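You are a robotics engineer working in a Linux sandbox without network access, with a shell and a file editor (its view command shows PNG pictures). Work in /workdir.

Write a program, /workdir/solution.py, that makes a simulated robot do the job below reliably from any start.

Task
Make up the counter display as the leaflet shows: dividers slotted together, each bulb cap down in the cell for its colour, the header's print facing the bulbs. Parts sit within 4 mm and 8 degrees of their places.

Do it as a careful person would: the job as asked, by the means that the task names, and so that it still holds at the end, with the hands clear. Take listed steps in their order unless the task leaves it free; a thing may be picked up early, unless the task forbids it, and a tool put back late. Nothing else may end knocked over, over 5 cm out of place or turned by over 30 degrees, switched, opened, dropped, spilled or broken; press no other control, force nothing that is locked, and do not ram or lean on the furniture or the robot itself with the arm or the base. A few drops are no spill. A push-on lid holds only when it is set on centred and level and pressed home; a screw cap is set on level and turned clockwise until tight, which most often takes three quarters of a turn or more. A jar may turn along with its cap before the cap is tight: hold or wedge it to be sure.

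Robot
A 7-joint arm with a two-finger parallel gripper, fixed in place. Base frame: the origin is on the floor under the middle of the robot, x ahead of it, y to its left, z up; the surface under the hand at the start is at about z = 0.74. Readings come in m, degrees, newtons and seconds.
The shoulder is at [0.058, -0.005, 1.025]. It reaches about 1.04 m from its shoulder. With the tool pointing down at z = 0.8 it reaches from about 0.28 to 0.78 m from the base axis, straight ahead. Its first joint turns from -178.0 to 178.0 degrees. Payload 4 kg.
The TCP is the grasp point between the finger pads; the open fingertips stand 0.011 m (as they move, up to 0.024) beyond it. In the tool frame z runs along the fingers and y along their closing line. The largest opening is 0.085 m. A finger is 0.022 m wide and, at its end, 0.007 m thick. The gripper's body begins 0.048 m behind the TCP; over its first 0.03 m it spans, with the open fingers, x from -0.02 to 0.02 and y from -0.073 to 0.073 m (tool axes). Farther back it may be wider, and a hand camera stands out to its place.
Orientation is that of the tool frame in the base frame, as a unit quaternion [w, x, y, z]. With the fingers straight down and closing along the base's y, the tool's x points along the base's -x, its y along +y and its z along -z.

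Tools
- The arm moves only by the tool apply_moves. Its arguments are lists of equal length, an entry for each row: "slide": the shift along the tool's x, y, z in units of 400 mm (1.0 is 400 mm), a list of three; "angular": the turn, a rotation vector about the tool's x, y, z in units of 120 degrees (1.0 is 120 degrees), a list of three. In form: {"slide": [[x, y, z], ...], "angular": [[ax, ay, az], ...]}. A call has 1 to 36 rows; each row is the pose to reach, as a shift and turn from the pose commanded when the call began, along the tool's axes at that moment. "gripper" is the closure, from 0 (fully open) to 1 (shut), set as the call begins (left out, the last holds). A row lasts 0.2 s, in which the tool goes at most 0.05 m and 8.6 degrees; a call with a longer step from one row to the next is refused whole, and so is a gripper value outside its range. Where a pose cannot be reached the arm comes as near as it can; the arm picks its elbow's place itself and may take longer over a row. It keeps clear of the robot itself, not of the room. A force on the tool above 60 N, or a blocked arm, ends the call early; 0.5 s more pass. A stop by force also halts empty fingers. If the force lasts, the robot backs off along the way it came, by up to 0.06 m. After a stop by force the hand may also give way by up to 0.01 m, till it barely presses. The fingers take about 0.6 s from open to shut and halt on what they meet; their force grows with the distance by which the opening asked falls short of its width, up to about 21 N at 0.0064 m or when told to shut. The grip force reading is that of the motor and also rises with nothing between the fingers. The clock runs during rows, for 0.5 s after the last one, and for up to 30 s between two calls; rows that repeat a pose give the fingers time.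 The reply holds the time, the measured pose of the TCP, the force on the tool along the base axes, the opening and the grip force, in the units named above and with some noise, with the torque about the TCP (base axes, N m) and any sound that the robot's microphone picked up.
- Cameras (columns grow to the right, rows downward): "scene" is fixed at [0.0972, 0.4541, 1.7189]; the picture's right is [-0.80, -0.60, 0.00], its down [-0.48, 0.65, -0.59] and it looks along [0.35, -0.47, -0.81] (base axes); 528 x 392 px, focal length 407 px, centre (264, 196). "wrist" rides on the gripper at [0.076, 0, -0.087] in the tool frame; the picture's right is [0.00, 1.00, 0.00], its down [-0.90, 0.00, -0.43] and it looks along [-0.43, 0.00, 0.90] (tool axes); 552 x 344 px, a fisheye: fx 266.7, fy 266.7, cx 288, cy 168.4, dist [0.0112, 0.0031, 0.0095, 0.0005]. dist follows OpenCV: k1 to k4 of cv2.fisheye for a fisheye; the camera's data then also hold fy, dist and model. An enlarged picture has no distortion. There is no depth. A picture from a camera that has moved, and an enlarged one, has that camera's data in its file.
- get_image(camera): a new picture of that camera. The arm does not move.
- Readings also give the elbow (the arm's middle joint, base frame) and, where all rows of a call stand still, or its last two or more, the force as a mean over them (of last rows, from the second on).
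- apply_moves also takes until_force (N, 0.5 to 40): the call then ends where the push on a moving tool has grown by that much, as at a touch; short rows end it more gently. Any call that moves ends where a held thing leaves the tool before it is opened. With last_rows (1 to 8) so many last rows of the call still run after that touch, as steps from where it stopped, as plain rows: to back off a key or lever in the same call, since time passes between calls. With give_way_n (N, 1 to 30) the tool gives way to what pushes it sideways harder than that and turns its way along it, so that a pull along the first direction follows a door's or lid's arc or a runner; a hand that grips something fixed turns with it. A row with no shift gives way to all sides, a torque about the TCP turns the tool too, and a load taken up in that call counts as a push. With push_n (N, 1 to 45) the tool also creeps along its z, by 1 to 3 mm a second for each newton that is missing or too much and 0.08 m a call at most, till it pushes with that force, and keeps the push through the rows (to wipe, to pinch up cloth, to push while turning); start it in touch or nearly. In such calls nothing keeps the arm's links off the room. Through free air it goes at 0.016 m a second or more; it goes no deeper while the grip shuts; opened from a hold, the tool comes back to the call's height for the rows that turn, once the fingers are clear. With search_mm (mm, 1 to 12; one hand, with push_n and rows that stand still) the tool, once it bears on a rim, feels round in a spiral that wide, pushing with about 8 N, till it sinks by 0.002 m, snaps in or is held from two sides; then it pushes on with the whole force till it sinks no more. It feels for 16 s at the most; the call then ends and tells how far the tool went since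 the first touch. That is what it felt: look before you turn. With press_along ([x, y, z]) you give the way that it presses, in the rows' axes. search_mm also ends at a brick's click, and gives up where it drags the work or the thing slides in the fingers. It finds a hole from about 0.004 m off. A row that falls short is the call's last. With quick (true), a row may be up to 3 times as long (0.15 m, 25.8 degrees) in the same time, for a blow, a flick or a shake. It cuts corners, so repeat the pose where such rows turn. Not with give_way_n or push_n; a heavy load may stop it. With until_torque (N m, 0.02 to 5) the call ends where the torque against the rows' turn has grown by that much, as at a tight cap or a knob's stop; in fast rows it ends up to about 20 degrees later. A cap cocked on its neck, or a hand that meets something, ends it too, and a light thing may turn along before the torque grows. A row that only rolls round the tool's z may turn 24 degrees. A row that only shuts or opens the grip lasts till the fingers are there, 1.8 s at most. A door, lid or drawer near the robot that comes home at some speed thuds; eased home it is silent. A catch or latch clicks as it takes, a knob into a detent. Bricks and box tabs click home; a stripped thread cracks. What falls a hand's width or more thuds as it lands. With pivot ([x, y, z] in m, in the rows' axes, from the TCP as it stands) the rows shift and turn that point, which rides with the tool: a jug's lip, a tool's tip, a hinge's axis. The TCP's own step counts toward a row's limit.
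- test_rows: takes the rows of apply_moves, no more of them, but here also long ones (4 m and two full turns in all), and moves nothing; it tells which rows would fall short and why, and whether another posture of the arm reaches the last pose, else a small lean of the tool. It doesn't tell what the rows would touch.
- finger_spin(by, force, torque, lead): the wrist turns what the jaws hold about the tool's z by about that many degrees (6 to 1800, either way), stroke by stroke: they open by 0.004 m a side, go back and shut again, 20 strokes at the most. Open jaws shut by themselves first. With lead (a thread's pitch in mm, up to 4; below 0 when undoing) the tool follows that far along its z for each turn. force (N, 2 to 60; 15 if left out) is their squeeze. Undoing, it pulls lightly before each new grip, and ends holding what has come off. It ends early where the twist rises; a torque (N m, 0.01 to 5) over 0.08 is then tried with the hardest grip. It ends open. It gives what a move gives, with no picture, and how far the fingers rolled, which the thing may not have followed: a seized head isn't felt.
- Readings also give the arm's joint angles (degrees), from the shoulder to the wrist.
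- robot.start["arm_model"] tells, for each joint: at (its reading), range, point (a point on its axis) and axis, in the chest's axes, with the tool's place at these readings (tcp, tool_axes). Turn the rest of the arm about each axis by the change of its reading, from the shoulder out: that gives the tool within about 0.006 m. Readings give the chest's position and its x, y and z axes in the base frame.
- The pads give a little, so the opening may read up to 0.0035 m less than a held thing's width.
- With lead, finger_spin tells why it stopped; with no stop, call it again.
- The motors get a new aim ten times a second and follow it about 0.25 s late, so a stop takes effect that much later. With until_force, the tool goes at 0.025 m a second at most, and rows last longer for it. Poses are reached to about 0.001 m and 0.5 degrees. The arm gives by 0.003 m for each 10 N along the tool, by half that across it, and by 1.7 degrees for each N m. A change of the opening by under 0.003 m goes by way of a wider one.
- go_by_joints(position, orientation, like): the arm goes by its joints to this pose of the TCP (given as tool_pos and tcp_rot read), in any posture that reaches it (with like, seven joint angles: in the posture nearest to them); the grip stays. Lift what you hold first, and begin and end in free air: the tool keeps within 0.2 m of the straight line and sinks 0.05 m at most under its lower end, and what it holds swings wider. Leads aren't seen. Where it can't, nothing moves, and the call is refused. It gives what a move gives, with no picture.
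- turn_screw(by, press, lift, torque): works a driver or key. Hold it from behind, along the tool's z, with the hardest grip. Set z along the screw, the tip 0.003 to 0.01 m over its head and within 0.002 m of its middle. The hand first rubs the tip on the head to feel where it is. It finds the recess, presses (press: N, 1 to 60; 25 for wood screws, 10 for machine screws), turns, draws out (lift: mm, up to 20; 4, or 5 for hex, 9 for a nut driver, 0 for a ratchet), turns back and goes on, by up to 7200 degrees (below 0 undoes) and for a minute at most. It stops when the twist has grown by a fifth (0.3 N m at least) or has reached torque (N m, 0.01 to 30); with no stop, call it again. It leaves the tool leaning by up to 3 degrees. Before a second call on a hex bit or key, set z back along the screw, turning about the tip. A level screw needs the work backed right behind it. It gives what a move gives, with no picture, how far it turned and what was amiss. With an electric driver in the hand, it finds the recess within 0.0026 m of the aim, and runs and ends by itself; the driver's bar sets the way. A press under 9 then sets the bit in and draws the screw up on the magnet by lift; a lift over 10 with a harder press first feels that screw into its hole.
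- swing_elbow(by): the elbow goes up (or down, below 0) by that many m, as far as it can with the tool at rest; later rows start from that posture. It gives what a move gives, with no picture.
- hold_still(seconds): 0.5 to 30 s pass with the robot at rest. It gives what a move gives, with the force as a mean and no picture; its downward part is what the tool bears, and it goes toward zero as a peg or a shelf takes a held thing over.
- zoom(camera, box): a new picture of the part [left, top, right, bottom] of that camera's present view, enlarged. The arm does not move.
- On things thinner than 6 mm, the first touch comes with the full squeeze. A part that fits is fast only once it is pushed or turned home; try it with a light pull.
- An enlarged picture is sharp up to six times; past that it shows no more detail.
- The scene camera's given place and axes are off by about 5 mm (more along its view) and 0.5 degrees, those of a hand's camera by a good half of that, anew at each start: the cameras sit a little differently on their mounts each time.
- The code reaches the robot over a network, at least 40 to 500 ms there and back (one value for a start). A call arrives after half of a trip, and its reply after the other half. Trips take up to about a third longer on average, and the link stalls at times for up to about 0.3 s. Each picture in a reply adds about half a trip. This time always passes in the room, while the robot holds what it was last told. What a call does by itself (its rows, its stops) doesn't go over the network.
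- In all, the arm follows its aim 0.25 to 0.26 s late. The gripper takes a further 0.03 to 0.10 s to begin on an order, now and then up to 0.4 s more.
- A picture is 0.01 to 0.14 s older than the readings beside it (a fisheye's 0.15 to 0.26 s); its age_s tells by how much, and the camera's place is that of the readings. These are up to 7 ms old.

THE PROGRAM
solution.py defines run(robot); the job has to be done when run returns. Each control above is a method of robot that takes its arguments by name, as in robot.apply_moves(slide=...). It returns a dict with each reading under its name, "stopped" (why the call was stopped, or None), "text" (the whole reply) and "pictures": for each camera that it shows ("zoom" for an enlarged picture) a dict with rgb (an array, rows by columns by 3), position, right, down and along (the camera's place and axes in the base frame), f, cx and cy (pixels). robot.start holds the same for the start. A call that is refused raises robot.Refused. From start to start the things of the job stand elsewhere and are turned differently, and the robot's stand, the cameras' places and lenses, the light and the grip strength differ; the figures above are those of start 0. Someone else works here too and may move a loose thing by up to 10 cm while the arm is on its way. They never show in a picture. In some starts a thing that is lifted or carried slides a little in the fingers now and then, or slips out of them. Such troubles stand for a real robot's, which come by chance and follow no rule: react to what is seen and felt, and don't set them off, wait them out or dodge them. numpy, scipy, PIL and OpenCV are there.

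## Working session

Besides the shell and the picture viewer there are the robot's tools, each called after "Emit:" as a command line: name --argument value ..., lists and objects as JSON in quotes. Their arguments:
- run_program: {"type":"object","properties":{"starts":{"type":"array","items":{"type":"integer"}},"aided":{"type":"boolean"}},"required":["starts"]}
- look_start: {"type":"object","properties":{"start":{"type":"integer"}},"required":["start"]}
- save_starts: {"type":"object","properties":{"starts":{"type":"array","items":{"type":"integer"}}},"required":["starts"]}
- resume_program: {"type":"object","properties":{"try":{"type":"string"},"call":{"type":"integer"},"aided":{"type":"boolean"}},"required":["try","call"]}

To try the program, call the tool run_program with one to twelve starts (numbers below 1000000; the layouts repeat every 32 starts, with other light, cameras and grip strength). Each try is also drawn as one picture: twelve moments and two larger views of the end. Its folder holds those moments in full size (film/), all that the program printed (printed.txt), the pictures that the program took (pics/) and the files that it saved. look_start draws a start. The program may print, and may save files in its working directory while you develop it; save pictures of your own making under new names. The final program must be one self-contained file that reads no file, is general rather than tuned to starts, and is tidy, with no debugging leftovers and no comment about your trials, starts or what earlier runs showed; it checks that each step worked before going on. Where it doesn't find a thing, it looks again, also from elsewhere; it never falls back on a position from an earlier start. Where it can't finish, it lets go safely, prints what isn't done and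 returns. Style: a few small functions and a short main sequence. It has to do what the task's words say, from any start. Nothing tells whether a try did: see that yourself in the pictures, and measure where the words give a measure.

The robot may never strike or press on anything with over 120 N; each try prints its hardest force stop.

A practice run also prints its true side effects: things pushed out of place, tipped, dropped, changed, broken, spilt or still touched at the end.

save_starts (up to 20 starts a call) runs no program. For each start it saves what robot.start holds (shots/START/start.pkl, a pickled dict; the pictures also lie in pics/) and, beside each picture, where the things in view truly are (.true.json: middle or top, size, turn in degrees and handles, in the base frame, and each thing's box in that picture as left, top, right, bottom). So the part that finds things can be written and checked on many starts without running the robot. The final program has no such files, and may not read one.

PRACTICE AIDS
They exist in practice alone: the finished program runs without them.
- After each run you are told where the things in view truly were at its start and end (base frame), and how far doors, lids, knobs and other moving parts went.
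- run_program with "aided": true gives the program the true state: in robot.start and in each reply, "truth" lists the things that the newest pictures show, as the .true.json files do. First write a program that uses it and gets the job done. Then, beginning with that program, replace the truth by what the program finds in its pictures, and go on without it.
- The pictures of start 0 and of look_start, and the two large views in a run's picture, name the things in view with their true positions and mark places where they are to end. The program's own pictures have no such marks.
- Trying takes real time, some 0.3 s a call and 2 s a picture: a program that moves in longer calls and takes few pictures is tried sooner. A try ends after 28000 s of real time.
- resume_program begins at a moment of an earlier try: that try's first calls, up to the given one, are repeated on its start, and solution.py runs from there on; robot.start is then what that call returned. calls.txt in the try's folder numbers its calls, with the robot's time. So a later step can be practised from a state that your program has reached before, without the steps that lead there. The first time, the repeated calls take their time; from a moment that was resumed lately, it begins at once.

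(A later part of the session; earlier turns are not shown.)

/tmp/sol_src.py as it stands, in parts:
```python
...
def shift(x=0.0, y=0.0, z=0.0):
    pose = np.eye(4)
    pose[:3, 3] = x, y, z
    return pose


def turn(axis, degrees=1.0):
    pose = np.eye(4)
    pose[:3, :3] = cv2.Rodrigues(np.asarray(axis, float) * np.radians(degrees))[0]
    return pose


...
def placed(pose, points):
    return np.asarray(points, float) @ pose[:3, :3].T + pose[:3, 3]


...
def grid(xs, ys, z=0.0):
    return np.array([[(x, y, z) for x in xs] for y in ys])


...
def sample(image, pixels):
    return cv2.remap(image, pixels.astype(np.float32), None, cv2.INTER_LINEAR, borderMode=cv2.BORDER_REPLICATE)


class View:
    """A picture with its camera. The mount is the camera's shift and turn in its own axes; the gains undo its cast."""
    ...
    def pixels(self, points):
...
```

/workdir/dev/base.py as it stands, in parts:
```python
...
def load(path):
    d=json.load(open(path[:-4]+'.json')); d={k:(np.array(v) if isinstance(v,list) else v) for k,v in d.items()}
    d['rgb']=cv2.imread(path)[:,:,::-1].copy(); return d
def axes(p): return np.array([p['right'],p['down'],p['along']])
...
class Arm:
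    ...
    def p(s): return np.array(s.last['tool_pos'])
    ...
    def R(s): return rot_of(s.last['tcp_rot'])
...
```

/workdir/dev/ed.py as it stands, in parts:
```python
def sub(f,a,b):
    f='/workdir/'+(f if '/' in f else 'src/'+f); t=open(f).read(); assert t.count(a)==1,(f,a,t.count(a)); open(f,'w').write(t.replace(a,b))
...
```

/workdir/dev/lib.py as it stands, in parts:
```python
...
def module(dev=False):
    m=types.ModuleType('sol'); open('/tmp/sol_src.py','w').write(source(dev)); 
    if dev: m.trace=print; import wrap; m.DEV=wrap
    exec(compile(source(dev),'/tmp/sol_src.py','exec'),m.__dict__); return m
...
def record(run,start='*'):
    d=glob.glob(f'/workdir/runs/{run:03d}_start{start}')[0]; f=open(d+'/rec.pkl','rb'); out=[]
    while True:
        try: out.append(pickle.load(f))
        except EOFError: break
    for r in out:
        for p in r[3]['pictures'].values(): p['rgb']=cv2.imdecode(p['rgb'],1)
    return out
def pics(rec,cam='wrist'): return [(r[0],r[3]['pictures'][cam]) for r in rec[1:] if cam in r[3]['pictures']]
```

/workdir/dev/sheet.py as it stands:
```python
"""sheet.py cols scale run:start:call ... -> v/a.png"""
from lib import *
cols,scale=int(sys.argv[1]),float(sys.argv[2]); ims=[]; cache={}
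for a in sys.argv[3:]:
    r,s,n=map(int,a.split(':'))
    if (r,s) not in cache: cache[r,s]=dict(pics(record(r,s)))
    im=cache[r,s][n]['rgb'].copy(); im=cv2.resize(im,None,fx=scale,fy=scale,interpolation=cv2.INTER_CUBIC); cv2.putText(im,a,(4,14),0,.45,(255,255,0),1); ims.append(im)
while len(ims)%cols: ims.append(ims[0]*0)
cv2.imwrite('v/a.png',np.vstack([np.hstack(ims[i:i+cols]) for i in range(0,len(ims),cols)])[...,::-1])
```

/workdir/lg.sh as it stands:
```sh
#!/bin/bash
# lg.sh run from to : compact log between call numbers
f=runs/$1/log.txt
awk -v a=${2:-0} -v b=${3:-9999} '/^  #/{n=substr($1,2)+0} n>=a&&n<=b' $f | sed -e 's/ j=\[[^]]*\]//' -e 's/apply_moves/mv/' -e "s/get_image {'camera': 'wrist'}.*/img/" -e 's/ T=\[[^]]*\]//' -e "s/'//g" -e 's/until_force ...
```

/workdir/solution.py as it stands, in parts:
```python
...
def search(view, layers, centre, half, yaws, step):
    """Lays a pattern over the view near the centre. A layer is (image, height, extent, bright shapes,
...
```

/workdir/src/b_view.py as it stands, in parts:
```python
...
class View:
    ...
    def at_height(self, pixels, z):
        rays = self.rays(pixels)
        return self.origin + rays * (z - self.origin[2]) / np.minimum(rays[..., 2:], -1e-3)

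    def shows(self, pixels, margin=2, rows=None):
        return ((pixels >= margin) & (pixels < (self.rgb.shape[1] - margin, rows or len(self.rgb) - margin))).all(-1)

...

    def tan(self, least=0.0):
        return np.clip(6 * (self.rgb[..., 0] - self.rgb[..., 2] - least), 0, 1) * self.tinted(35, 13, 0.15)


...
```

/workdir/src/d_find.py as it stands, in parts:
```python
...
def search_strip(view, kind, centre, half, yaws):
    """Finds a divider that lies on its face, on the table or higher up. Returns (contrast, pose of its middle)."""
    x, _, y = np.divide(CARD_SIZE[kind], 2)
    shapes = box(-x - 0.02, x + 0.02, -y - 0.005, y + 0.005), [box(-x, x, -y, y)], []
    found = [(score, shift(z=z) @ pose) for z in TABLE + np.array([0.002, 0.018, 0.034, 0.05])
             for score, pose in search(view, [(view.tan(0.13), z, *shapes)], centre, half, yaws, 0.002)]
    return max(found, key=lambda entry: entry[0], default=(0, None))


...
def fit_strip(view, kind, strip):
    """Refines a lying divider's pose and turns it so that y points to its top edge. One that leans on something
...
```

```bash
cd /workdir && cat dev/lib.py; ls dev; ./lg.sh 054_start1030 1 80 200; python - <<'E'
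import sys; sys.path.insert(0,'dev')
from lib import *
print([n for n,_ in pics(record(54,1030))])
E
```

```text
import sys,glob,json,types,time,pickle,re,os
sys.path.insert(0,'/workdir/dev')
import numpy as np, cv2
from base import load
from reach import truth
def source(dev=False):
    t=''.join(open(f).read() for f in sorted(glob.glob('/workdir/src/[a-z]_*.py')))
    if not dev: return ''.join(l for l in t.splitlines(True) if '#DEV' not in l)
    return t
def module(dev=False):
    m=types.ModuleType('sol'); open('/tmp/sol_src.py','w').write(source(dev)); 
    if dev: m.trace=print; import wrap; m.DEV=wrap
    exec(compile(source(dev),'/tmp/sol_src.py','exec'),m.__dict__); return m
def shots(): return sorted(int(x.split('/')[-1]) for x in glob.glob('/workdir/shots/*'))
def record(run,start='*'):
    d=glob.glob(f'/workdir/runs/{run:03d}_start{start}')[0]; f=open(d+'/rec.pkl','rb'); out=[]
    while True:
        try: out.append(pickle.load(f))
        except EOFError: break
    for r in out:
        for p in r[3]['pictures'].values(): p['rgb']=cv2.imdecode(p['rgb'],1)
    return out
def pics(rec,cam='wrist'): return [(r[0],r[3]['pictures'][cam]) for r in rec[1:] if cam in r[3]['pictures']]
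__pycache__
base.py
cal1.py
col.py
div1.py
ed.py
endsheet.py
ev.py
lib.py
mk_bulbs.py
mk_held.py
mock.py
reach.py
resume.py
resume2.py
sheet.py
t_a.py
t_b.py
t_card.py
t_cards_end.py
t_cast.py
t_cast2.py
t_end.py
t_fall.py
t_find.py
t_findtray.py
t_finger.py
t_full.py
t_green.py
t_grope.py
t_held.py
t_leaf.py
t_lean.py
t_lying.py
t_pad.py
t_print.py
t_scene.py
t_scene2.py
t_scene3.py
t_slips.py
t_spot.py
t_stray.py
t_tilt.py
t_tilthist.py
t_told.py
t_track.py
t_tray.py
t_wb.py
wrap.py
x_cards.py
x_drop.py
x_flip.py
x_header.py
x_pinch.py
x_resume.py
x_scan.py
x_start.py
x_survey.py
x_tilt.py
  #1 mv {rows: 16} t=83.3 p=[0.1405, 0.6411, 1.0211] F=[0.2, -0.1, 0.3] w=0.0188 g=0.0  
  #2 img
   stray 0.1550403 [0.0145 0.6263 0.742 ]
  #3 mv {rows: 8} t=87.7 p=[0.2602, 0.4742, 1.0286] F=[0.7, 0.2, -0.5] w=0.0188 g=0.1  
  #4 img
   stray 0.12200555 [0.1766 0.6208 0.79  ]
  #5 mv {rows: 10} t=92.4 p=[0.105, 0.6892, 0.9583] F=[0.3, -0.2, -0.9] w=0.0188 g=0.1  
  #6 img
   rack [0.44, 0.37, 0.19, 0.17] 0.006000000000000005
GRIP ((-0.052000000000000005), 0, 0, 21, 0) 17.02234734924732
  #7 mv {gripper: 0.776, rows: 16} t=97.2 p=[0.0651, 0.7567, 0.8262] F=[0.1, -0.6, 0.5] w=0.0188 g=0.0  
  #8 img
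   card fit [0. 0.] 0 15
  #9 mv {rows: 19} t=101.9 p=[0.0566, 0.7077, 1.017] F=[-0.1, 0.2, 0.0] w=0.0188 g=0.0  
  #10 img
   stray 0.694861 [0.0846 0.7351 0.742 ]
  #11 mv {rows: 6} t=105.7 p=[0.0574, 0.705, 0.8784] F=[-0.6, -0.1, 0.4] w=0.0188 g=0.1  
  #12 img
   strip fit [ 0.0019  0.0009 -0.0038  1.9068  1.1085 -0.0097] [0.9167 0.5833 1.     0.    ] [np.float32(0.034149647), np.float32(0.3142507)]
NOTE strip 0.7 [0.085 0.732 0.738] top toward 35 slope 1.9
   TRUE strip err mm [14.1  1.6 15.3] {name: long divider, centre: [0.094, 0.722, 0.754], size: [0.254, 0.003, 0.026], yaw: -55.0, tilt: 69, foot_top_z: [0.748, 0.76]}
   strip fit [ 0.0019  0.0009 -0.0038  1.9068  1.1085 -0.0097] [0.9167 0.5833 1.     0.    ] [np.float32(0.034149647), np.float32(0.3142507)]
GRIP ((0.05199999999999996), 180, 0, -45, 0) 31.76784362990754
GRIP ((-0.052000000000000005), 0, 0, -45, 0) 30.934269974797378
GRIP ((0.05199999999999996), 180, 0, -45, 0) 31.750120543045853
GRIP ((-0.052000000000000005), 0, 0, -45, 0) 30.919740053849292
   places 4
GRIP ((0.124), 0, 8, 0, 1) 52.4
NOTE edge plan ((0.124), 0, 8, 0, 1) [12.4, 40.0, 0.0, 0.0, 0.0]
  #13 mv {gripper: 0.635, rows: 21} t=111.7 p=[0.1457, 0.6247, 0.8082] F=[-0.3, 0.5, 0.6] w=0.0307 g=0.0  
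  #14 mv {rows: 2} t=112.7 p=[0.1471, 0.6268, 0.8082] F=[-0.3, 0.1, 0.7] w=0.0307 g=0.0  
  #15 mv {uf: 3.0, rows: 14} t=116.2 p=[0.154, 0.6285, 0.768] F=[0.8, 0.1, 0.0] w=0.0307 g=0.0  
NOTE edge grip off [ 0.0014 -0.0004  0.0007]
  #16 mv {gripper: 1.0, rows: 1} t=117.2 p=[0.156, 0.6294, 0.769] F=[2.0, 0.4, 0.6] w=0.0257 g=34.3  
  #17 mv {rows: 8} t=119.4 p=[0.1539, 0.6294, 0.803] F=[0.6, -0.3, 0.5] w=0.0259 g=25.2  
  #18 mv {rows: 20} t=124.1 p=[0.2057, 0.3664, 0.8559] F=[0.4, 0.3, -0.1] w=0.0259 g=34.5  
  #19 img
   tray fit [ 0.     -0.0003 -0.0245] [21. 11.  0. 14. 58.] [21. 11.  0. 14. 62.]
   held None tray [ 0.     -0.0003]
   TRUE held divider moved in hand mm (tool axes) [-14.2  -0.2  -5.9] left after look None tilt 82
  #20 mv {uf: 3.0, rows: 11} t=127.2 p=[0.2055, 0.3676, 0.8027] F=[0.8, 0.3, 1.2] w=0.0259 g=34.7  
  #21 mv {gripper: 0.588, rows: 1} t=128.2 p=[0.2055, 0.3673, 0.8027] F=[-0.5, 0.6, 0.9] w=0.0357 g=0.1  
  #22 mv {rows: 5} t=129.8 p=[0.203, 0.3661, 0.8513] F=[-0.2, 0.1, -0.2] w=0.0357 g=0.0  
  #23 mv {rows: 19} t=134.3 p=[0.2772, 0.4767, 0.9292] F=[-0.2, -0.1, 0.4] w=0.0357 g=0.0  
  #24 img
   strip none 0.21944071
  #25 mv {rows: 15} t=138.5 p=[0.2698, 0.471, 1.0214] F=[-0.8, 0.7, 0.3] w=0.0357 g=0.2  
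  #26 img
   stray 0.114083536 [0.2955 0.507  0.774 ]
  #27 mv {rows: 9} t=143.0 p=[0.1056, 0.6806, 1.0156] F=[1.1, 0.3, 0.2] w=0.0357 g=0.0  
  #28 img
   stray 0.11428236 [0.014  0.6302 0.742 ]
  #29 mv {rows: 6} t=146.9 p=[0.1842, 0.5975, 1.0254] F=[-0.5, -0.2, -0.4] w=0.0357 g=0.1  
  #30 img
   stray 0.1355631 [0.2902 0.4994 0.742 ]
  #31 mv {rows: 7} t=151.1 p=[0.0992, 0.6983, 0.96] F=[0.7, -0.3, -0.8] w=0.0357 g=0.0  
  #32 img
   rack [0.5, 0.41, 0.25, 0.1] 0.0028284271247461927
GRIP ((-0.052000000000000005), 0, 0, 21, 0) 17.023616788277494
  #33 mv {gripper: 0.776, rows: 17} t=156.3 p=[0.0652, 0.7545, 0.8273] F=[-1.0, 0.4, 0.4] w=0.0195 g=0.0  
  #34 img
   card fit [0. 0.] 0 15
  #35 mv {rows: 19} t=161.0 p=[0.0582, 0.7059, 1.0171] F=[-0.3, -0.3, 0.0] w=0.0195 g=0.0  
  #36 img
   stray 0.13402218 [0.0195 0.623  0.742 ]
  #37 mv {rows: 7} t=165.1 p=[0.1855, 0.5968, 1.025] F=[0.0, 0.2, -0.5] w=0.0195 g=0.0  
  #38 img
   stray 0.15083925 [0.2852 0.4924 0.742 ]
  #39 mv {rows: 7} t=169.2 p=[0.2614, 0.4724, 1.0263] F=[-0.9, -0.5, -0.3] w=0.0195 g=0.1  
  #40 img
   stray 0.16151749 [0.2964 0.5086 0.774 ]
  #41 mv {rows: 10} t=173.9 p=[0.1056, 0.6929, 0.9595] F=[0.2, -0.5, -0.5] w=0.0195 g=0.0  
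  #42 img
   rack [0.52, 0.44, 0.16, 0.1] 0.0020000000000000018
GRIP ((-0.052000000000000005), 0, 0, 21, 0) 17.027745791788547
  #43 mv {gripper: 0.776, rows: 16} t=178.8 p=[0.066, 0.7503, 0.8285] F=[-0.8, 0.4, 0.5] w=0.0195 g=0.1  
  #44 img
   card fit [0. 0.] 0 15
  #45 mv {rows: 19} t=183.5 p=[0.0582, 0.7029, 1.0163] F=[0.8, 0.5, 0.2] w=0.0195 g=0.1  
  #46 img
   stray 0.13482557 [0.0218 0.6197 0.742 ]
  #47 mv {rows: 7} t=187.6 p=[0.1862, 0.597, 1.0238] F=[0.3, 0.4, 0.3] w=0.0195 g=0.0  
  #48 img
   stray 0.14952523 [0.2852 0.4934 0.742 ]
  #49 mv {rows: 7} t=191.7 p=[0.262, 0.4724, 1.029] F=[0.2, 0.1, 0.1] w=0.0195 g=0.1  
  #50 img
   stray 0.11198667 [0.2764 0.5066 0.742 ]
  #51 mv {rows: 10} t=196.6 p=[0.1037, 0.6904, 0.9584] F=[0.9, 0.1, -1.1] w=0.0195 g=0.0  
  #52 img
   rack [0.53, 0.44, 0.17, 0.09] 0.007211102550927985
GRIP ((-0.052000000000000005), 0, 0, 21, 0) 17.019603775447656
  #53 mv {gripper: 0.776, rows: 16} t=201.4 p=[0.0626, 0.7587, 0.8268] F=[0.3, -0.8, 0.8] w=0.0195 g=0.0  
  #54 img
   card fit [0. 0.] 0 15
  #55 mv {rows: 19} t=206.1 p=[0.0542, 0.7098, 1.0162] F=[-0.3, 0.1, 0.1] w=0.0195 g=0.1  
  #56 img
   stray 0.13808616 [0.0201 0.6234 0.742 ]
  #57 mv {rows: 7} t=210.1 p=[0.1835, 0.5995, 1.0237] F=[-0.2, 0.5, -0.5] w=0.0195 g=0.1  
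  #58 img
   stray 0.15280186 [0.2892 0.4964 0.758 ]
  #59 mv {rows: 7} t=214.3 p=[0.2617, 0.4731, 1.0285] F=[0.1, 0.2, -1.1] w=0.0195 g=0.0  
  #60 img
   stray 0.09937393 [0.2804 0.5006 0.758 ]
  #61 mv {rows: 10} t=218.9 p=[0.1005, 0.6971, 0.9586] F=[-0.1, 0.0, 0.2] w=0.0195 g=0.0  
  #62 img
   rack [0.52, 0.44, 0.14, 0.11] 0.007211102550927985
GRIP ((-0.052000000000000005), 0, 0, 21, 0) 17.027745791788547
  #63 mv {gripper: 0.776, rows: 16} t=223.8 p=[0.0652, 0.7507, 0.827] F=[0.1, -0.2, -0.7] w=0.0195 g=0.0  
  #64 img
   card fit [0. 0.] 0 15
  #65 mv {rows: 19} t=228.5 p=[0.0581, 0.7029, 1.0165] F=[0.9, 0.9, -0.1] w=0.0195 g=0.1  
  #66 img
   stray 0.12788329 [0.0195 0.624  0.742 ]
  #67 mv {rows: 7} t=232.5 p=[0.1856, 0.5974, 1.025] F=[-0.1, -0.5, 0.9] w=0.0195 g=0.1  
  #68 img
   stray 0.15204324 [0.2852 0.4934 0.742 ]
  #69 mv {rows: 7} t=236.6 p=[0.2628, 0.4725, 1.0283] F=[-0.2, -0.1, -0.4] w=0.0195 g=0.0  
  #70 img
   stray 0.13396725 [0.2904 0.5106 0.758 ]
  #71 mv {rows: 10} t=241.3 p=[0.1047, 0.6916, 0.9601] F=[0.2, 0.2, -0.1] w=0.0195 g=0.1  
  #72 img
   rack [0.52, 0.44, 0.17, 0.1] 0.004472135954999583
GRIP ((-0.052000000000000005), 0, 0, 21, 0) 17.021685492525034
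  #73 mv {gripper: 0.776, rows: 16} t=246.1 p=[0.0638, 0.7583, 0.828] F=[-0.5, 0.1, 0.9] w=0.0195 g=0.1  
  #74 img
   card fit [0. 0.] 0 15
[2, 4, 6, 8, 10, 12, 19, 24, 26, 28, 30, 32, 34, 36, 38, 40, 42, 44, 46, 48, 50, 52, 54, 56, 58, 60, 62, 64, 66, 68, 70, 72, 74]
```

```bash
cd /workdir && python dev/sheet.py 3 0.85 54:1030:2 54:1030:10 54:1030:12 54:1030:19 54:1030:24 54:1030:26
```

```text
(no output)
```

View /workdir/v/a.png

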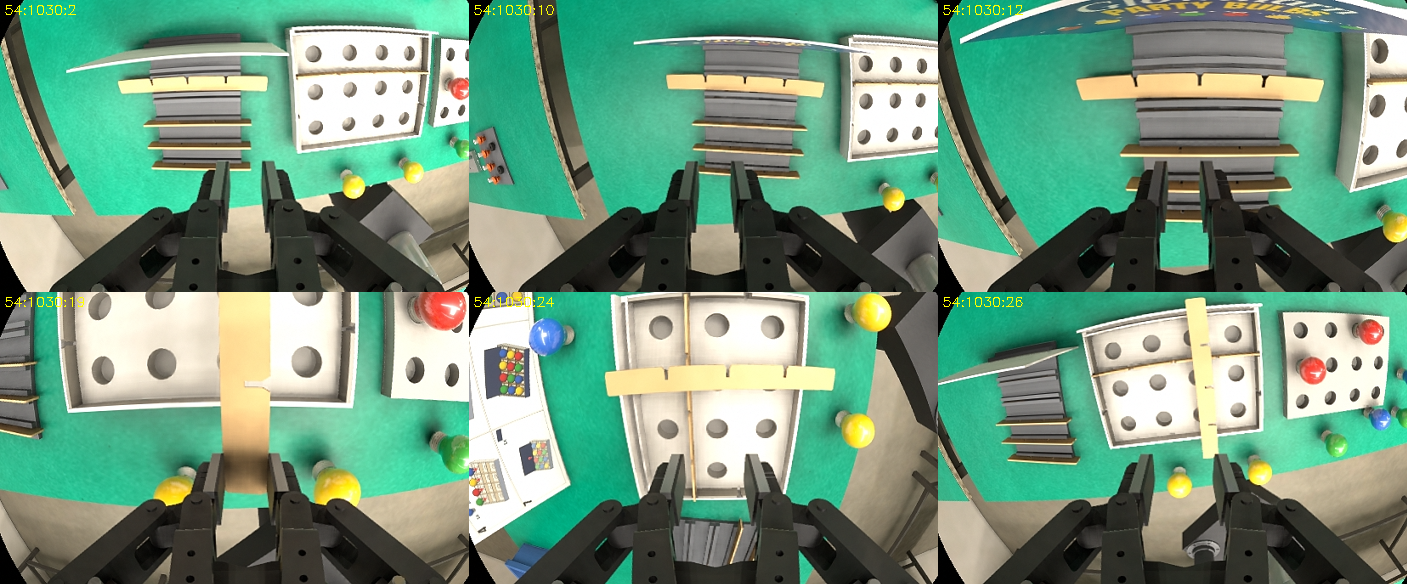

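```bash
cd /workdir && cat dev/t_stray.py; grep -o 'arm.mount, arm.gains.*' dev/x_resume.py | cut -c1-250; python - <<'E'
import sys; sys.path.insert(0,'dev')
from lib import *
m=module()
P=dict(pics(record(54,1030)))
import re
t=open('dev/x_resume.py').read(); line=[l for l in t.splitlines() if 'arm.mount, arm.gains' in l][0].split(' = ',1)[1]; mount,gains,tray,rack,plan=eval(line)
for n,pt in ((2,(0.094,0.722,0.754)),(10,(0.094,0.722,0.754)),(12,(0.094,0.722,0.754)),(24,(.288,.444,.789)),(26,(.288,.444,.789))):
    v=m.View(P[n],mount,gains); yaw=-55 if n<20 else -137
    pts=m.placed(m.shift(*pt)@m.turn(m.UP,yaw),m.grid(np.array([-.1,-.04,.04,.1]),[0.0]))
    px=v.pixels(pts)
    print(n,m.sample(P[n]['rgb'],px)[0].tolist(),[m.sample(c,px)[0].round(2).tolist() for c in v.hsv])
E
```

```text
from mock import *
top=0.788
SEQ=((0.042,shift(0,.031,top)),(0.084,shift(0,-.031,top)),(0.0,shift(-CELL,0,top)@turn(UP,90)),(-.042,shift(0,0,top)@turn(UP,90)),(-.084,shift(CELL,0,top)@turn(UP,90)))
for s in map(int,sys.argv[1:]):
    f,b=bench_of(s); row=[]; t0=time.time()
    T=truth(s)
    for slot,seat in SEQ:
        for way in (1,-1):
            L=[]; S.trace=lambda *a:L.append(a)
            strip=b.rack@shift(0,slot+way*0.018,0.756)@turn(UP,0 if way>0 else 180)
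            p=plan_edge_grip(b,slot,strip,seat); u=[l[1] for l in L if 'places' in l[0]][0]
            g=L[-1]
            row.append(('NONE' if p is None else '%d p%d r%d:%d'%(g[1][0]*1000,g[1][1],g[1][2],g[2]))+'/%d'%u)
        b.slots.remove(slot); b.seated.append(card_solid(RACK_SLOTS[slot],seat,0))
    print(s,' | '.join(row),'%.0fs'%(time.time()-t0),flush=True)
arm.mount, arm.gains, bench.tray, bench.rack, bench.plan = np.array([-0.00049, 0.00318, -0.0022, -0.08829, 0.03476, -0.32416]), np.array([0.98465, 1.0, 1.01867]), np.array([[0.6829, 0.73052, 0.0, 0.26861], [-0.73052, 0.6829, 0.0, 0.48076], [0.0, 0.0,
2 [[255, 255, 190], [255, 255, 187], [255, 255, 189], [255, 255, 195]] [[63.970001220703125, 63.650001525878906, 63.68000030517578, 64.2300033569336], [0.23999999463558197, 0.25, 0.25, 0.2199999988079071], [1.0, 1.0, 1.0, 1.0]]
10 [[255, 220, 149], [255, 223, 152], [254, 232, 159], [255, 237, 163]] [[41.65999984741211, 41.959999084472656, 47.08000183105469, 49.849998474121094], [0.38999998569488525, 0.3799999952316284, 0.3499999940395355, 0.3400000035762787], [0.9800000190734863, 0.9800000190734863, 0.9800000190734863, 0.9800000190734863]]
12 [[255, 209, 141], [255, 213, 145], [255, 234, 160], [255, 240, 164]] [[36.47999954223633, 38.06999969482422, 48.0, 51.84000015258789], [0.4300000071525574, 0.4099999964237213, 0.3499999940395355, 0.3400000035762787], [0.9800000190734863, 0.9800000190734863, 0.9800000190734863, 0.9800000190734863]]
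24 [[255, 233, 159], [255, 241, 167], [255, 255, 187], [255, 255, 186]] [[47.869998931884766, 52.29999923706055, 63.83000183105469, 63.52000045776367], [0.36000001430511475, 0.3199999928474426, 0.25, 0.25], [0.9800000190734863, 0.9800000190734863, 1.0, 1.0]]
26 [[255, 250, 177], [255, 247, 172], [255, 255, 188], [255, 255, 189]] [[58.970001220703125, 56.630001068115234, 63.630001068115234, 63.83000183105469], [0.2800000011920929, 0.30000001192092896, 0.25, 0.25], [0.9800000190734863, 0.9800000190734863, 1.0, 1.0]]
```

```bash
cd /workdir && cat dev/t_slips.py | head -40; grep -l "Going after" runs/05[1-3]*/printed.txt | while read f; do echo $f; cat $f; done; grep -c "slipped" runs/*/log.txt 2>/dev/null | grep -v ":0" | tr '\n' ' '; cat dev/wrap.py | head -120
```

```text
from lib import *
tot=0
for d in sorted(glob.glob('/workdir/runs/*/log.txt')):
    L=open(d).read(); r,s=map(int,re.search(r'(\d+)_start(\d+)',d).groups())
    if r in (34,35,37,39,40,41): continue
    puts=L.count('short of seat')
    lines=L.split('\n'); out=[]
    slid=0
    for i,l in enumerate(lines):
        m=re.search(r'TRUE held (\w+) moved in hand mm \(tool axes\) \[(.*?)\].*tilt (\d+)',l)
        if m and (np.abs(np.array(m[2].split(),float)).max()>2.6): slid+=1
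        if 'left the tool' in l:
            n=re.search(r'#(\d+)',l)[1]; prev=[x for x in lines[:i] if x.startswith('  #')][-1]
            w=float(re.search(r' w=(\S+)',prev)[1]); g=re.search(r' g=(\S+)',prev)[1]
            nput=sum('short of seat' in x for x in lines[:i])
            z=re.search(r'p=\[.*?, .*?, (.*?)\]',l)[1]; row=re.search(r'row (\d+)',l)[1]
            out.append(f"#{n} after{nput} w{w*1000:.0f} g{g} z{z} row{row} {'lift' if 'gripper' in prev else 'carry'}")
    if puts>=5: tot+=1
    if out or slid>1: print(r,s,'puts',puts,'slid',slid,out)
print(tot)
runs/053_start1030/printed.txt
Going after a long divider again: a thing slipped out of the fingers.
Not finished: a long divider could not be taken. Not in place: 12 x bulb, 1 x header, 1 x long divider, 3 x short divider
runs/021_start5/log.txt:3 runs/021_start7/log.txt:2 runs/022_start5/log.txt:1 runs/022_start7/log.txt:1 runs/025_start5/log.txt:1 runs/025_start7/log.txt:3 runs/026_start16/log.txt:1 runs/026_start18/log.txt:1 runs/026_start5/log.txt:2 runs/026_start7/log.txt:4 runs/027_start25/log.txt:1 runs/027_start27/log.txt:1 runs/028_start0/log.txt:3 runs/028_start16/log.txt:4 runs/028_start18/log.txt:1 runs/028_start2/log.txt:2 runs/031_start18/log.txt:3 runs/031_start2/log.txt:3 runs/031_start27/log.txt:3 runs/031_start9/log.txt:3 runs/033_start36/log.txt:2 runs/033_start38/log.txt:2 runs/038_start65/log.txt:1 runs/042_start110/log.txt:2 runs/042_start126/log.txt:1 runs/044_start129/log.txt:1 runs/044_start133/log.txt:1 runs/047_start161/log.txt:1 runs/048_start142/log.txt:1 runs/048_start145/log.txt:1 runs/048_start151/log.txt:1 runs/049_start164/log.txt:1 runs/049_start166/log.txt:2 runs/049_start178/log.txt:1 import cv2,pickle,sys,time,numpy as np
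np.set_printoptions(precision=4,suppress=True,linewidth=200)
LOG=None; REC=None
def trace(*a):
    global LOG
    if LOG is None: LOG=open('log.txt','w')
    print(*a,file=LOG,flush=True)
def truth(name=''):
    return [t for t in (REC.truth if REC else []) if name in t['name']]
class Rec:
    def __init__(s,robot):
        global REC; REC=s
        s._r=robot; s.start=robot.start; s.Refused=robot.Refused; s.n=0; s.f=open('rec.pkl','wb'); s._save('start',{},robot.start); s.truth=robot.start.get('truth',[]); s.t0=time.time()
    def _save(s,name,kw,r):
        q={k:v for k,v in r.items() if k!='pictures'}; q['pictures']={c:{k:(v if k!='rgb' else cv2.imencode('.png',v)[1]) for k,v in p.items()} for c,p in r.get('pictures',{}).items()}
        pickle.dump((s.n,name,kw,q),s.f); s.f.flush()
    def __getattr__(s,name):
        f=getattr(s._r,name)
        def call(**kw):
            r=f(**kw); s.n+=1; s._save(name,kw,r)
            if r.get('truth'): s.truth=r['truth']
            extra=[x for x in r['text'].split('\n') if x.split(':')[0] not in ('clock','tool_pos','tcp_rot','force','torque','gripper_width','grip_force','joint angles','elbow','chest position','chest axes','mean force','truth') and 'joints allow' not in x and x.strip()]
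            o={k:(round(v,3) if isinstance(v,float) else v) for k,v in kw.items() if k not in('slide','angular')}
            if 'slide' in kw: o['rows']=len(kw['slide'])
            trace(f"  #{s.n} {name} {o} t={r.get('clock')} p={r.get('tool_pos')} F={r.get('force')} T={r.get('torque')} w={r.get('gripper_width')} g={r.get('grip_force')} j={[round(x) for x in r.get('joint angles',[])]}",r.get('stopped') or '',' | '.join(extra)[:300])
            return r
        return call
def near(name,p):
    T=truth(name)
    return min(T,key=lambda t:np.linalg.norm(np.array(t['centre'])-p)) if T else None
def card(c,kind):
    if c is None: return
    h=0.075 if kind=='header' else 0.013; m=c[:3,3]-c[:3,2]*h; t=near(kind,m)
    if t: trace('   TRUE card err mm',np.round((np.array(t['centre'])-m)@c[:3,:3]*1000,1),'yaw',round((t['yaw']-np.degrees(np.arctan2(c[1,0],c[0,0]))+90)%180-90,1),'tilt',t['tilt'])
def bulb(b,miss):
    m=b[:3,3]-b[:3,2]*0.014; t=near('bulb',m); tilt=round(np.degrees(np.arccos(min(1,b[2,2]))))
    if tilt: trace('NOTE lying bulb at',b[:3,3].round(3),'cap toward',round(np.degrees(np.arctan2(-b[1,2],-b[0,2]))))
    trace('   low look miss',None if miss is None else (miss*1000).round(1),'z',b[2,3].round(4))
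    if t and np.linalg.norm(np.array(t['centre'])-m)<0.02: trace('   TRUE bulb err mm',np.round((np.array(t['centre'])-m)*1000,1),'tilt',t['tilt'],'yaw',t['yaw'])
def held(tool,h,seen):
    c=tool@h; t=near('',c[:3,3]-[0,0,0.014] if h[2,3]>-1 else 0)
    for name,dz in (('divider',0.013),('header',0.075),('bulb',0.014)):
        m=c[:3,3]-c[:3,2]*dz; t=near(name,m)
        if t and np.linalg.norm(np.array(t['centre'])-m)<0.02:
            trace('   TRUE held',name,'moved in hand mm (tool axes)',np.round((np.array(t['centre'])-m)@tool[:3,:3]*1000,1),'left after look',None if seen is None else np.round((np.array(t['centre'])-seen[:3,3]+seen[:3,2]*dz)@tool[:3,:3]*1000,1),'tilt',t['tilt'])
def strip(score,c,kind):
    if c is None: trace('   strip none',score); return
    t=near(kind,c[:3,3]); trace('NOTE strip',round(float(score),2),c[:3,3].round(3),'top toward',round(np.degrees(np.arctan2(c[1,1],c[0,1]))),'slope',round(np.degrees(c[2,0]),1))
    if t: trace('   TRUE strip err mm',np.round((np.array(t['centre'])-c[:3,3])@c[:3,:3]*1000,1),t)
```

```bash
cd /workdir && python dev/t_slips.py | cut -c1-330; for r in 034 035 037 039 040 041; do ls -d runs/${r}_* | tr '\n' ' '; done; grep -h "NOTE strip" runs/*/log.txt | wc -l
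```

```text
12 0 puts 10 slid 2 []
14 3 puts 1 slid 2 []
14 5 puts 0 slid 0 ['#21 after0 w2 g18.0 z0.9716 row8 carry']
15 11 puts 17 slid 8 []
15 4 puts 17 slid 2 []
15 6 puts 10 slid 4 []
15 9 puts 18 slid 2 []
19 13 puts 18 slid 2 []
19 16 puts 16 slid 5 []
19 7 puts 14 slid 6 []
20 18 puts 18 slid 2 []
20 20 puts 2 slid 0 ['#53 after2 w2 g21.5 z0.8185 row7 lift']
21 5 puts 7 slid 11 ['#90 after1 w50 g0.2 z0.8087 row1 carry', '#112 after1 w50 g0.1 z0.81 row1 carry']
21 7 puts 5 slid 6 []
22 5 puts 0 slid 6 []
22 7 puts 0 slid 7 []
24 5 puts 0 slid 6 []
24 7 puts 0 slid 6 ['#103 after0 w13 g3.5 z0.801 row4 lift', '#138 after0 w18 g1.2 z0.8043 row1 carry']
25 7 puts 2 slid 4 ['#109 after1 w14 g3.0 z0.8054 row3 lift']
26 16 puts 0 slid 6 ['#127 after0 w0 g35.3 z0.8302 row3 lift', '#158 after0 w0 g8.4 z0.8329 row3 lift', '#187 after0 w0 g11.6 z0.8235 row4 carry']
26 5 puts 1 slid 2 ['#36 after0 w31 g0.1 z0.7736 row1 carry', '#61 after0 w14 g2.4 z0.8046 row4 lift']
26 7 puts 4 slid 8 ['#106 after1 w15 g3.3 z0.8046 row3 lift', '#164 after2 w15 g3.6 z0.8014 row4 lift']
27 23 puts 18 slid 2 []
27 25 puts 18 slid 4 ['#86 after4 w3 g32.2 z0.9691 row8 carry']
27 27 puts 18 slid 1 ['#22 after0 w3 g31.2 z0.9702 row7 carry']
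27 28 puts 18 slid 3 []
27 30 puts 19 slid 2 []
27 31 puts 18 slid 3 []
28 16 puts 3 slid 2 ['#22 after0 w3 g38.5 z0.8173 row7 lift']
31 27 puts 3 slid 2 []
33 32 puts 23 slid 4 []
33 35 puts 18 slid 2 []
33 36 puts 18 slid 1 ['#308 after17 w4 g19.4 z0.9392 row7 lift']
33 38 puts 19 slid 4 ['#69 after2 w2 g29.1 z0.969 row9 carry']
38 48 puts 18 slid 2 []
38 65 puts 4 slid 0 ['#88 after4 w2 g16.1 z0.9705 row7 carry']
38 76 puts 20 slid 4 []
42 110 puts 17 slid 0 ['#287 after17 w6 g31.6 z0.9382 row7 lift', '#297 after17 w3 g27.9 z1.0091 row8 carry']
42 114 puts 18 slid 3 []
42 122 puts 18 slid 2 []
42 126 puts 18 slid 2 ['#53 after2 w3 g35.1 z0.9701 row8 carry']
43 120 puts 9 slid 6 []
43 122 puts 9 slid 8 []
43 65 puts 9 slid 6 []
43 97 puts 9 slid 5 []
44 129 puts 18 slid 6 ['#52 after2 w2 g26.2 z0.9687 row8 carry']
44 133 puts 18 slid 2 ['#52 after2 w2 g32.1 z0.8172 row7 lift']
44 134 puts 18 slid 2 []
44 135 puts 20 slid 2 []
44 141 puts 18 slid 4 []
45 186 puts 9 slid 3 []
47 161 puts 18 slid 3 ['#70 after3 w2 g16.1 z0.9703 row7 carry']
48 142 puts 18 slid 5 ['#305 after17 w6 g31.4 z0.9354 row7 lift']
48 143 puts 18 slid 2 []
48 145 puts 18 slid 2 ['#87 after4 w2 g21.6 z0.9696 row7 carry']
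48 148 puts 18 slid 2 []
48 149 puts 18 slid 3 []
48 151 puts 18 slid 2 ['#84 after4 w2 g36.7 z0.9695 row9 carry']
48 152 puts 18 slid 2 []
49 157 puts 19 slid 2 []
49 164 puts 18 slid 3 ['#86 after4 w3 g26.7 z0.8178 row7 lift']
49 165 puts 18 slid 3 []
49 166 puts 18 slid 2 ['#65 after2 w3 g37.8 z0.8177 row7 lift']
49 178 puts 18 slid 0 ['#291 after17 w3 g17.6 z0.9374 row7 lift']
50 172 puts 18 slid 5 []
50 173 puts 18 slid 5 []
50 195 puts 18 slid 2 []
125
runs/035_start105 runs/035_start41 runs/039_start1 runs/039_start33 runs/040_start65 runs/041_start72 141ls: cannot access 'runs/034_*': No such file or directory
ls: cannot access 'runs/037_*': No such file or directory
```

```bash
cd /workdir && cp -r src /tmp/src_053 && cat > dev/t_strips.py <<'E'
"""All recorded looks that had a lying divider truly in the search window: old vs new search."""
from lib import *
import pickle
out=[]
for d in sorted(glob.glob('/workdir/runs/*/log.txt')):
    L=open(d).read()
    if 'stray' not in L and 'strip' not in L: continue
    r,s=map(int,re.search(r'(\d+)_start(\d+)',d).groups())
    try: rec=record(r,s)
    except Exception as e: print('no rec',r,s); continue
    m=re.search(r'TRAY \[.*?\] \S+ \[(.*?)\](?: \[(.*?)\])?',L)
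    mount=np.array(m[1].split(),float) if m else np.zeros(6); gains=np.array(m[2].split(),float) if m and m[2] else np.ones(3)
    if not m:
        t=open(os.path.dirname(d)+'/solution.py').read(); l=[l for l in t.splitlines() if 'arm.mount, arm.gains, bench.tray' in l and 'np.array([' in l]
        if l: mount,gains=eval(l[0].split(' = ',1)[1])[:2]
    lines=L.split('\n'); R={x[0]:x for x in rec}
    for a,b in zip(lines,lines[1:]):
        if 'get_image' in a and re.match(r'\s*(stray|strip|NOTE strip)',b):
            n=int(re.search(r'#(\d+)',a)[1]); q=R[n][3]
            T=[t for t in q.get('truth',[]) if 'divider' in t['name'] and t['tilt']>40] if q.get('truth') else None
            out.append(dict(run=r,start=s,n=n,close='stray' not in b,pic=q['pictures']['wrist'],truth=T,mount=mount,gains=gains,log=b))
pickle.dump(out,open('/tmp/strips.pkl','wb'))
print(len(out),sum(o['close'] for o in out),sum(bool(o['truth']) for o in out),sum(o['truth'] is None for o in out))
E
python dev/t_strips.py
```

```text
553 257 342 0
```

```bash
cd /workdir && python - <<'E'
import sys; sys.path.insert(0,'dev')
from ed import sub
sub('src/b_view.py','''    def tan(self, least=0.0):
        return np.clip(6 * (self.rgb[..., 0] - self.rgb[..., 2] - least), 0, 1) * self.tinted(35, 13, 0.15)
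''','''    def tan(self):
        return np.clip(6 * (self.rgb[..., 0] - self.rgb[..., 2]), 0, 1) * self.tinted(35, 13, 0.15)

    def tan_face(self):
        """Where a divider's face shows. Turned up to the light, it may be overexposed to a pale yellow."""
        bleached = (self.picture["rgb"][..., 0] > 245) * (self.hsv[1] < 0.45) * self.tinted(55, 15, 0.12)
        tinted = np.maximum(self.tinted(35, 13, 0.15), bleached)
        return np.clip((6 + 10 * bleached) * (self.rgb[..., 0] - self.rgb[..., 2] - 0.13), 0, 1) * tinted
''')
sub('src/d_find.py','view.tan(0.13)','view.tan_face()')
E
cat > dev/t_strips2.py <<'E'
from lib import *
from multiprocessing import Pool
cv2.setNumThreads(1)
new=module(); old=types.ModuleType('old'); exec(open('/tmp/final_053.py').read(),old.__dict__)
O=pickle.load(open('/tmp/strips.pkl','rb'))
def job(i):
    o=O[i]; res=[]
    for m in (old,new):
        v=m.View(o['pic'],o['mount'],o['gains'])
        tool=v.at_height(v.pixels(v.origin+ (m.turn(m.Y,0)[:3,:3]@v.axes[2])),0.76)
        target=v.at_height(np.array([288.,168.4-266.7*np.radians(14.2)]),0.76)
        T=[t for t in o['truth'] if np.abs(np.array(t['centre'])-target)[:2].max()<(0.04 if o['close'] else 0.13)]
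        t=T[0] if T else None
        kind=t['name'] if t else 'short divider'
        yaws=(t['yaw']+np.arange(-15,16)) if t and o['close'] else np.arange(0,180,2)
        sc,g=m.search_strip(v,kind,target[:2],0.04 if o['close'] else 0.14,yaws)
        f=m.fit_strip(v,kind,g) if sc>0.45 and o['close'] else None
        e=lambda p: None if p is None or t is None else ((np.array(t['centre'])-p[:3,3])@m.turn(m.UP,t['yaw'])[:3,:3]*1000).round(1)
        res.append((round(float(sc),2),e(g),e(f)))
    return i,t,res
if __name__=='__main__':
    with Pool(8) as p: R=p.map(job,range(len(O)))
    pickle.dump(R,open('/tmp/strips_res.pkl','wb'))
    for close in (False,True):
        S=[r for r in R if O[r[0]]['close']==close and r[1]]; N=[r for r in R if O[r[0]]['close']==close and not r[1]]
        for k,name in enumerate(('old','new')):
            print('close' if close else 'far',name,'n',len(S),'found',sum(r[2][k][0]>0.42 for r in S),'fit',sum(r[2][k][2] is not None for r in S),'| empty',len(N),'false',sum(r[2][k][0]>0.42 for r in N))
    for i,t,res in R:
        o=O[i]
        if t and (res[1][0]<0.45 or (o['close'] and (res[1][2] is None or np.abs(res[1][2]).max()>5))) or (not t and res[1][0]>0.42 and res[0][0]<0.42):
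            print(f"{o['run']}:{o['start']}:{o['n']}",'C' if o['close'] else 'F',t and (t['name'][0],t['centre'][2],t['tilt']),res[0][0],res[1])
E
nproc; time python dev/t_strips2.py
```

```text
2
Still running in the background as job /tmp/bash_jobs.1000/d82568ce31bf (pid 15067).
```

```bash
cat /tmp/bash_jobs.1000/d82568ce31bf/stdout | sed 's/array//g' | cut -c1-170; tail -3 /tmp/bash_jobs.1000/d82568ce31bf/stderr
```

```text
2
far old n 113 found 98 fit 0 | empty 183 false 11
far new n 113 found 105 fit 0 | empty 183 false 16
close old n 181 found 170 fit 168 | empty 76 false 0
close new n 181 found 172 fit 170 | empty 76 false 0
25:5:54 C ('l', 0.753, 109) 0.52 (0.52, ([ -9.4,  35.3, -21. ]), ([  0.3,  35.6, -31.7]))
25:5:71 C ('l', 0.802, 175) 0.3 (0.3, ([42.5, 18.8, 60. ]), None)
25:5:73 F ('l', 0.802, 175) 0.15 (0.15, ([ 8.7, -9. , 60. ]), None)
25:5:77 C ('l', 0.753, 109) 0.24 (0.24, ([ 3.6, 13.5, 11. ]), None)
25:5:92 C ('l', 0.753, 109) 0.34 (0.34, ([ 4.7, 10.5, 11. ]), None)
25:5:96 C ('l', 0.753, 109) 0.23 (0.23, ([ 0.7, 11.7, 11. ]), None)
25:5:113 C ('l', 0.802, 175) 0.41 (0.41, ([43.9, 18.3, 60. ]), None)
25:5:115 F ('l', 0.802, 175) 0.28 (0.28, ([12.1, -6.1, 60. ]), None)
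25:5:117 C ('l', 0.802, 175) 0.52 (0.52, ([50.4, 23.7, 60. ]), None)
25:7:157 C ('s', 0.801, 180) 0.31 (0.31, ([-28.7, -14.6,  59. ]), None)
25:7:159 F ('s', 0.801, 180) 0.16 (0.16, ([-1.1, 14.3, 59. ]), None)
25:7:177 F ('s', 0.801, 180) 0.16 (0.16, ([ 16.4, -78.3,  43. ]), None)
25:7:179 C ('s', 0.801, 180) 0.17 (0.17, ([23.1,  6.6, 59. ]), None)
25:7:191 F ('s', 0.801, 180) 0.17 (0.17, ([ 16.6, -79.1,  43. ]), None)
25:7:193 C ('s', 0.801, 180) 0.17 (0.17, ([22. ,  7.5, 59. ]), None)
25:7:205 F ('s', 0.801, 180) 0.15 (0.15, ([ 19.7, -77.9,  59. ]), None)
25:7:217 F ('s', 0.801, 180) 0.19 (0.19, ([ 20.1, -78.1,  59. ]), None)
25:7:231 F ('s', 0.801, 180) 0.18 (0.18, ([ 2.5, 13.8, 59. ]), None)
25:7:233 C ('s', 0.801, 180) 0.15 (0.15, ([24. ,  8.3, 59. ]), None)
27:25:106 C ('s', 0.789, 90) 0.61 (0.61, ([-0. ,  0.7, -1. ]), None)
38:65:108 C ('s', 0.749, 128) 0.64 (0.64, ([1. , 2.1, 7. ]), ([ 0.8, -0.9, -5.1]))
38:65:112 C ('s', 0.749, 128) 0.66 (0.66, ([0.9, 0.3, 7. ]), ([-0.1, -0.7, -5.4]))
38:65:122 C ('s', 0.749, 128) 0.64 (0.64, ([1.1, 1.1, 7. ]), ([ 0.6, -0.6, -5.1]))
38:65:126 C ('s', 0.749, 128) 0.64 (0.64, ([0.2, 1.1, 7. ]), ([ 0.2, -0.7, -5.3]))
38:65:136 C ('s', 0.749, 128) 0.64 (0.64, ([0.4, 0.7, 7. ]), ([ 0.6, -0.8, -5.2]))
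38:65:140 C ('s', 0.749, 128) 0.65 (0.65, ([0.8, 0.4, 7. ]), ([ 0.3, -1. , -5.3]))
38:65:150 C ('s', 0.749, 128) 0.64 (0.64, ([0.4, 0.4, 7. ]), ([ 1. , -0.8, -5.2]))
38:65:154 C ('s', 0.749, 128) 0.64 (0.64, ([1.2, 2.3, 7. ]), ([ 0.1, -0.7, -5.2]))
38:65:164 C ('s', 0.749, 128) 0.64 (0.64, ([ 0.3, -0. ,  7. ]), ([ 0.8, -1. , -5.3]))
38:65:168 C ('s', 0.749, 128) 0.64 (0.64, ([1.4, 0.8, 7. ]), ([ 1.1, -0.7, -5.1]))
38:65:178 C ('s', 0.749, 128) 0.65 (0.65, ([1.6, 0.2, 7. ]), ([-0. , -0.8, -5.1]))
38:65:182 C ('s', 0.749, 128) 0.65 (0.65, ([0.5, 1.3, 7. ]), ([ 0.1, -0.7, -5.5]))
54:1030:30 F None 0.17 (0.55, None, None)
54:1030:38 F None 0.19 (0.7, None, None)
54:1030:48 F None 0.18 (0.55, None, None)
54:1030:58 F None 0.19 (0.71, None, None)
54:1030:68 F None 0.19 (0.69, None, None)
real	12m58.410s
user	25m12.502s
sys	0m16.971s
```

```bash
cd /workdir && grep -n "look_at(\|look_along(\|free_spot(\|put_aside(\|withdraw(\|measure_strip(\|find_stray(\|max(RACK_SLOTS)" src/*.py | cut -c1-190; cat dev/ed.py; grep -n "look_at\|look_along" dev/x_*.py dev/mock.py | cut -c1-80
```

```text
src/d_find.py:43:    y = max(RACK_SLOTS)
src/e_job.py:79:def look_at(arm, target, distance, angle=None, slant=0):
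src/e_job.py:85:def look_along(arm, pose, distance):
src/e_job.py:89:    return look_at(arm, pose[:3, 3], distance, min(angles, key=lambda a: abs(a - arm.joints[6] - 180)))
src/e_job.py:107:            view = look_at(arm, placed(guess, FLOOR * UP), 0.33)
src/e_job.py:118:    slots, header = bench.slots[:-1], in_rack(max(RACK_SLOTS))
src/e_job.py:121:        view = look_at(bench.arm, placed(guess, RACK_FOOT * UP), 0.38, angle)
src/e_job.py:135:    views = [look_at(arm, middle + off * aside, distance, angle, slant)
src/e_job.py:150:        view = look_at(bench.arm, placed(bench.tray, FLOOR * UP), distance, angle)
src/e_job.py:164:        found = read_plan(look_at(bench.arm, target, 0.38 - slant / 800, 25 if bench.arm.joints[6] < 0 else 335, slant))
src/e_job.py:183:            bench.note_bulbs(look_at(bench.arm, target, 0.36, 90 if bench.arm.joints[6] < 0 else 270))
src/f_put.py:47:def free_spot(arm):
src/f_put.py:52:        view = look_at(arm, target, 0.4)
src/f_put.py:63:def put_aside(arm):
src/f_put.py:66:    spot = free_spot(arm)
src/g_cards.py:66:        view = look_at(bench.arm, target, 0.17)
src/g_cards.py:90:        view = look_at(bench.arm, ahead, distance, angle)
src/h_bulbs.py:78:        put_aside(arm)
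src/h_bulbs.py:91:    view = look_at(bench.arm, centre, 0.22)
src/h_bulbs.py:109:        put_aside(bench.arm)
src/h_bulbs.py:131:            bench.note_bulbs(look_at(arm, arm.pose[:3, 3] * [1, 1, 0] + (TABLE + GLOBE) * UP, 0.3))
src/h_stray.py:8:def measure_strip(arm, kind, guess):
src/h_stray.py:10:    view = look_along(arm, guess, 0.23)
src/h_stray.py:16:def find_stray(bench, slot):
src/h_stray.py:24:            score, guess = search_strip(look_along(arm, place, 0.34), kind, place[:2, 3], 0.14, np.arange(0, 180, 2))
src/h_stray.py:26:            strip = measure_strip(arm, kind, guess) if score > 0.42 else None
src/h_stray.py:135:    strip = None if rest is None else measure_strip(arm, kind, rest)
src/i_seat.py:9:    view = look_along(bench.arm, min(sides, key=lambda side: abs(norm(side[:3, 3] - SHOULDER) - 0.5)), 0.19)
src/i_seat.py:71:            view = look_along(arm, bench.tray @ shift(0, -CELL, FLOOR) @ turn(UP, 90), 0.36)
src/i_seat.py:85:            strip = find_stray(bench, slot) if attempt and kind != "header" else None
src/z_main.py:18:    set_card(bench, max(RACK_SLOTS), shift(0, HEADER_SLOT, SEAT + CARD_SIZE["header"][2]))
src/z_main.py:21:def withdraw(arm):
src/z_main.py:25:            put_aside(arm)
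src/z_main.py:27:        look_at(arm, arm.pose[:3, 3] * [1, 1, 0] + TABLE * UP, 0.4)
src/z_main.py:37:        withdraw(bench.arm)
def sub(f,a,b):
    f='/workdir/'+(f if '/' in f else 'src/'+f); t=open(f).read(); assert t.count(a)==1,(f,a,t.count(a)); open(f,'w').write(t.replace(a,b))
def cut(f,a,b,new):
    f='/workdir/'+(f if '/' in f else 'src/'+f); t=open(f).read(); assert t.count(a)==1,(f,a,t.count(a)); i=t.index(a); j=t.index(b,i+1) if b else len(t); open(f,'w').write(t[:i]+new+t[j:])
dev/x_cards.py:12:    look_at(bench.arm,placed(bench.tray,RIM*UP),0.45); t=DEV.t
dev/x_drop.py:39:    look_at(bench.arm,placed(bench.tray,RIM*UP),0.45); t=DEV.tr
dev/x_pinch.py:9:            view = look_at(arm, centre, 0.25 if _ else 0.36); b
```

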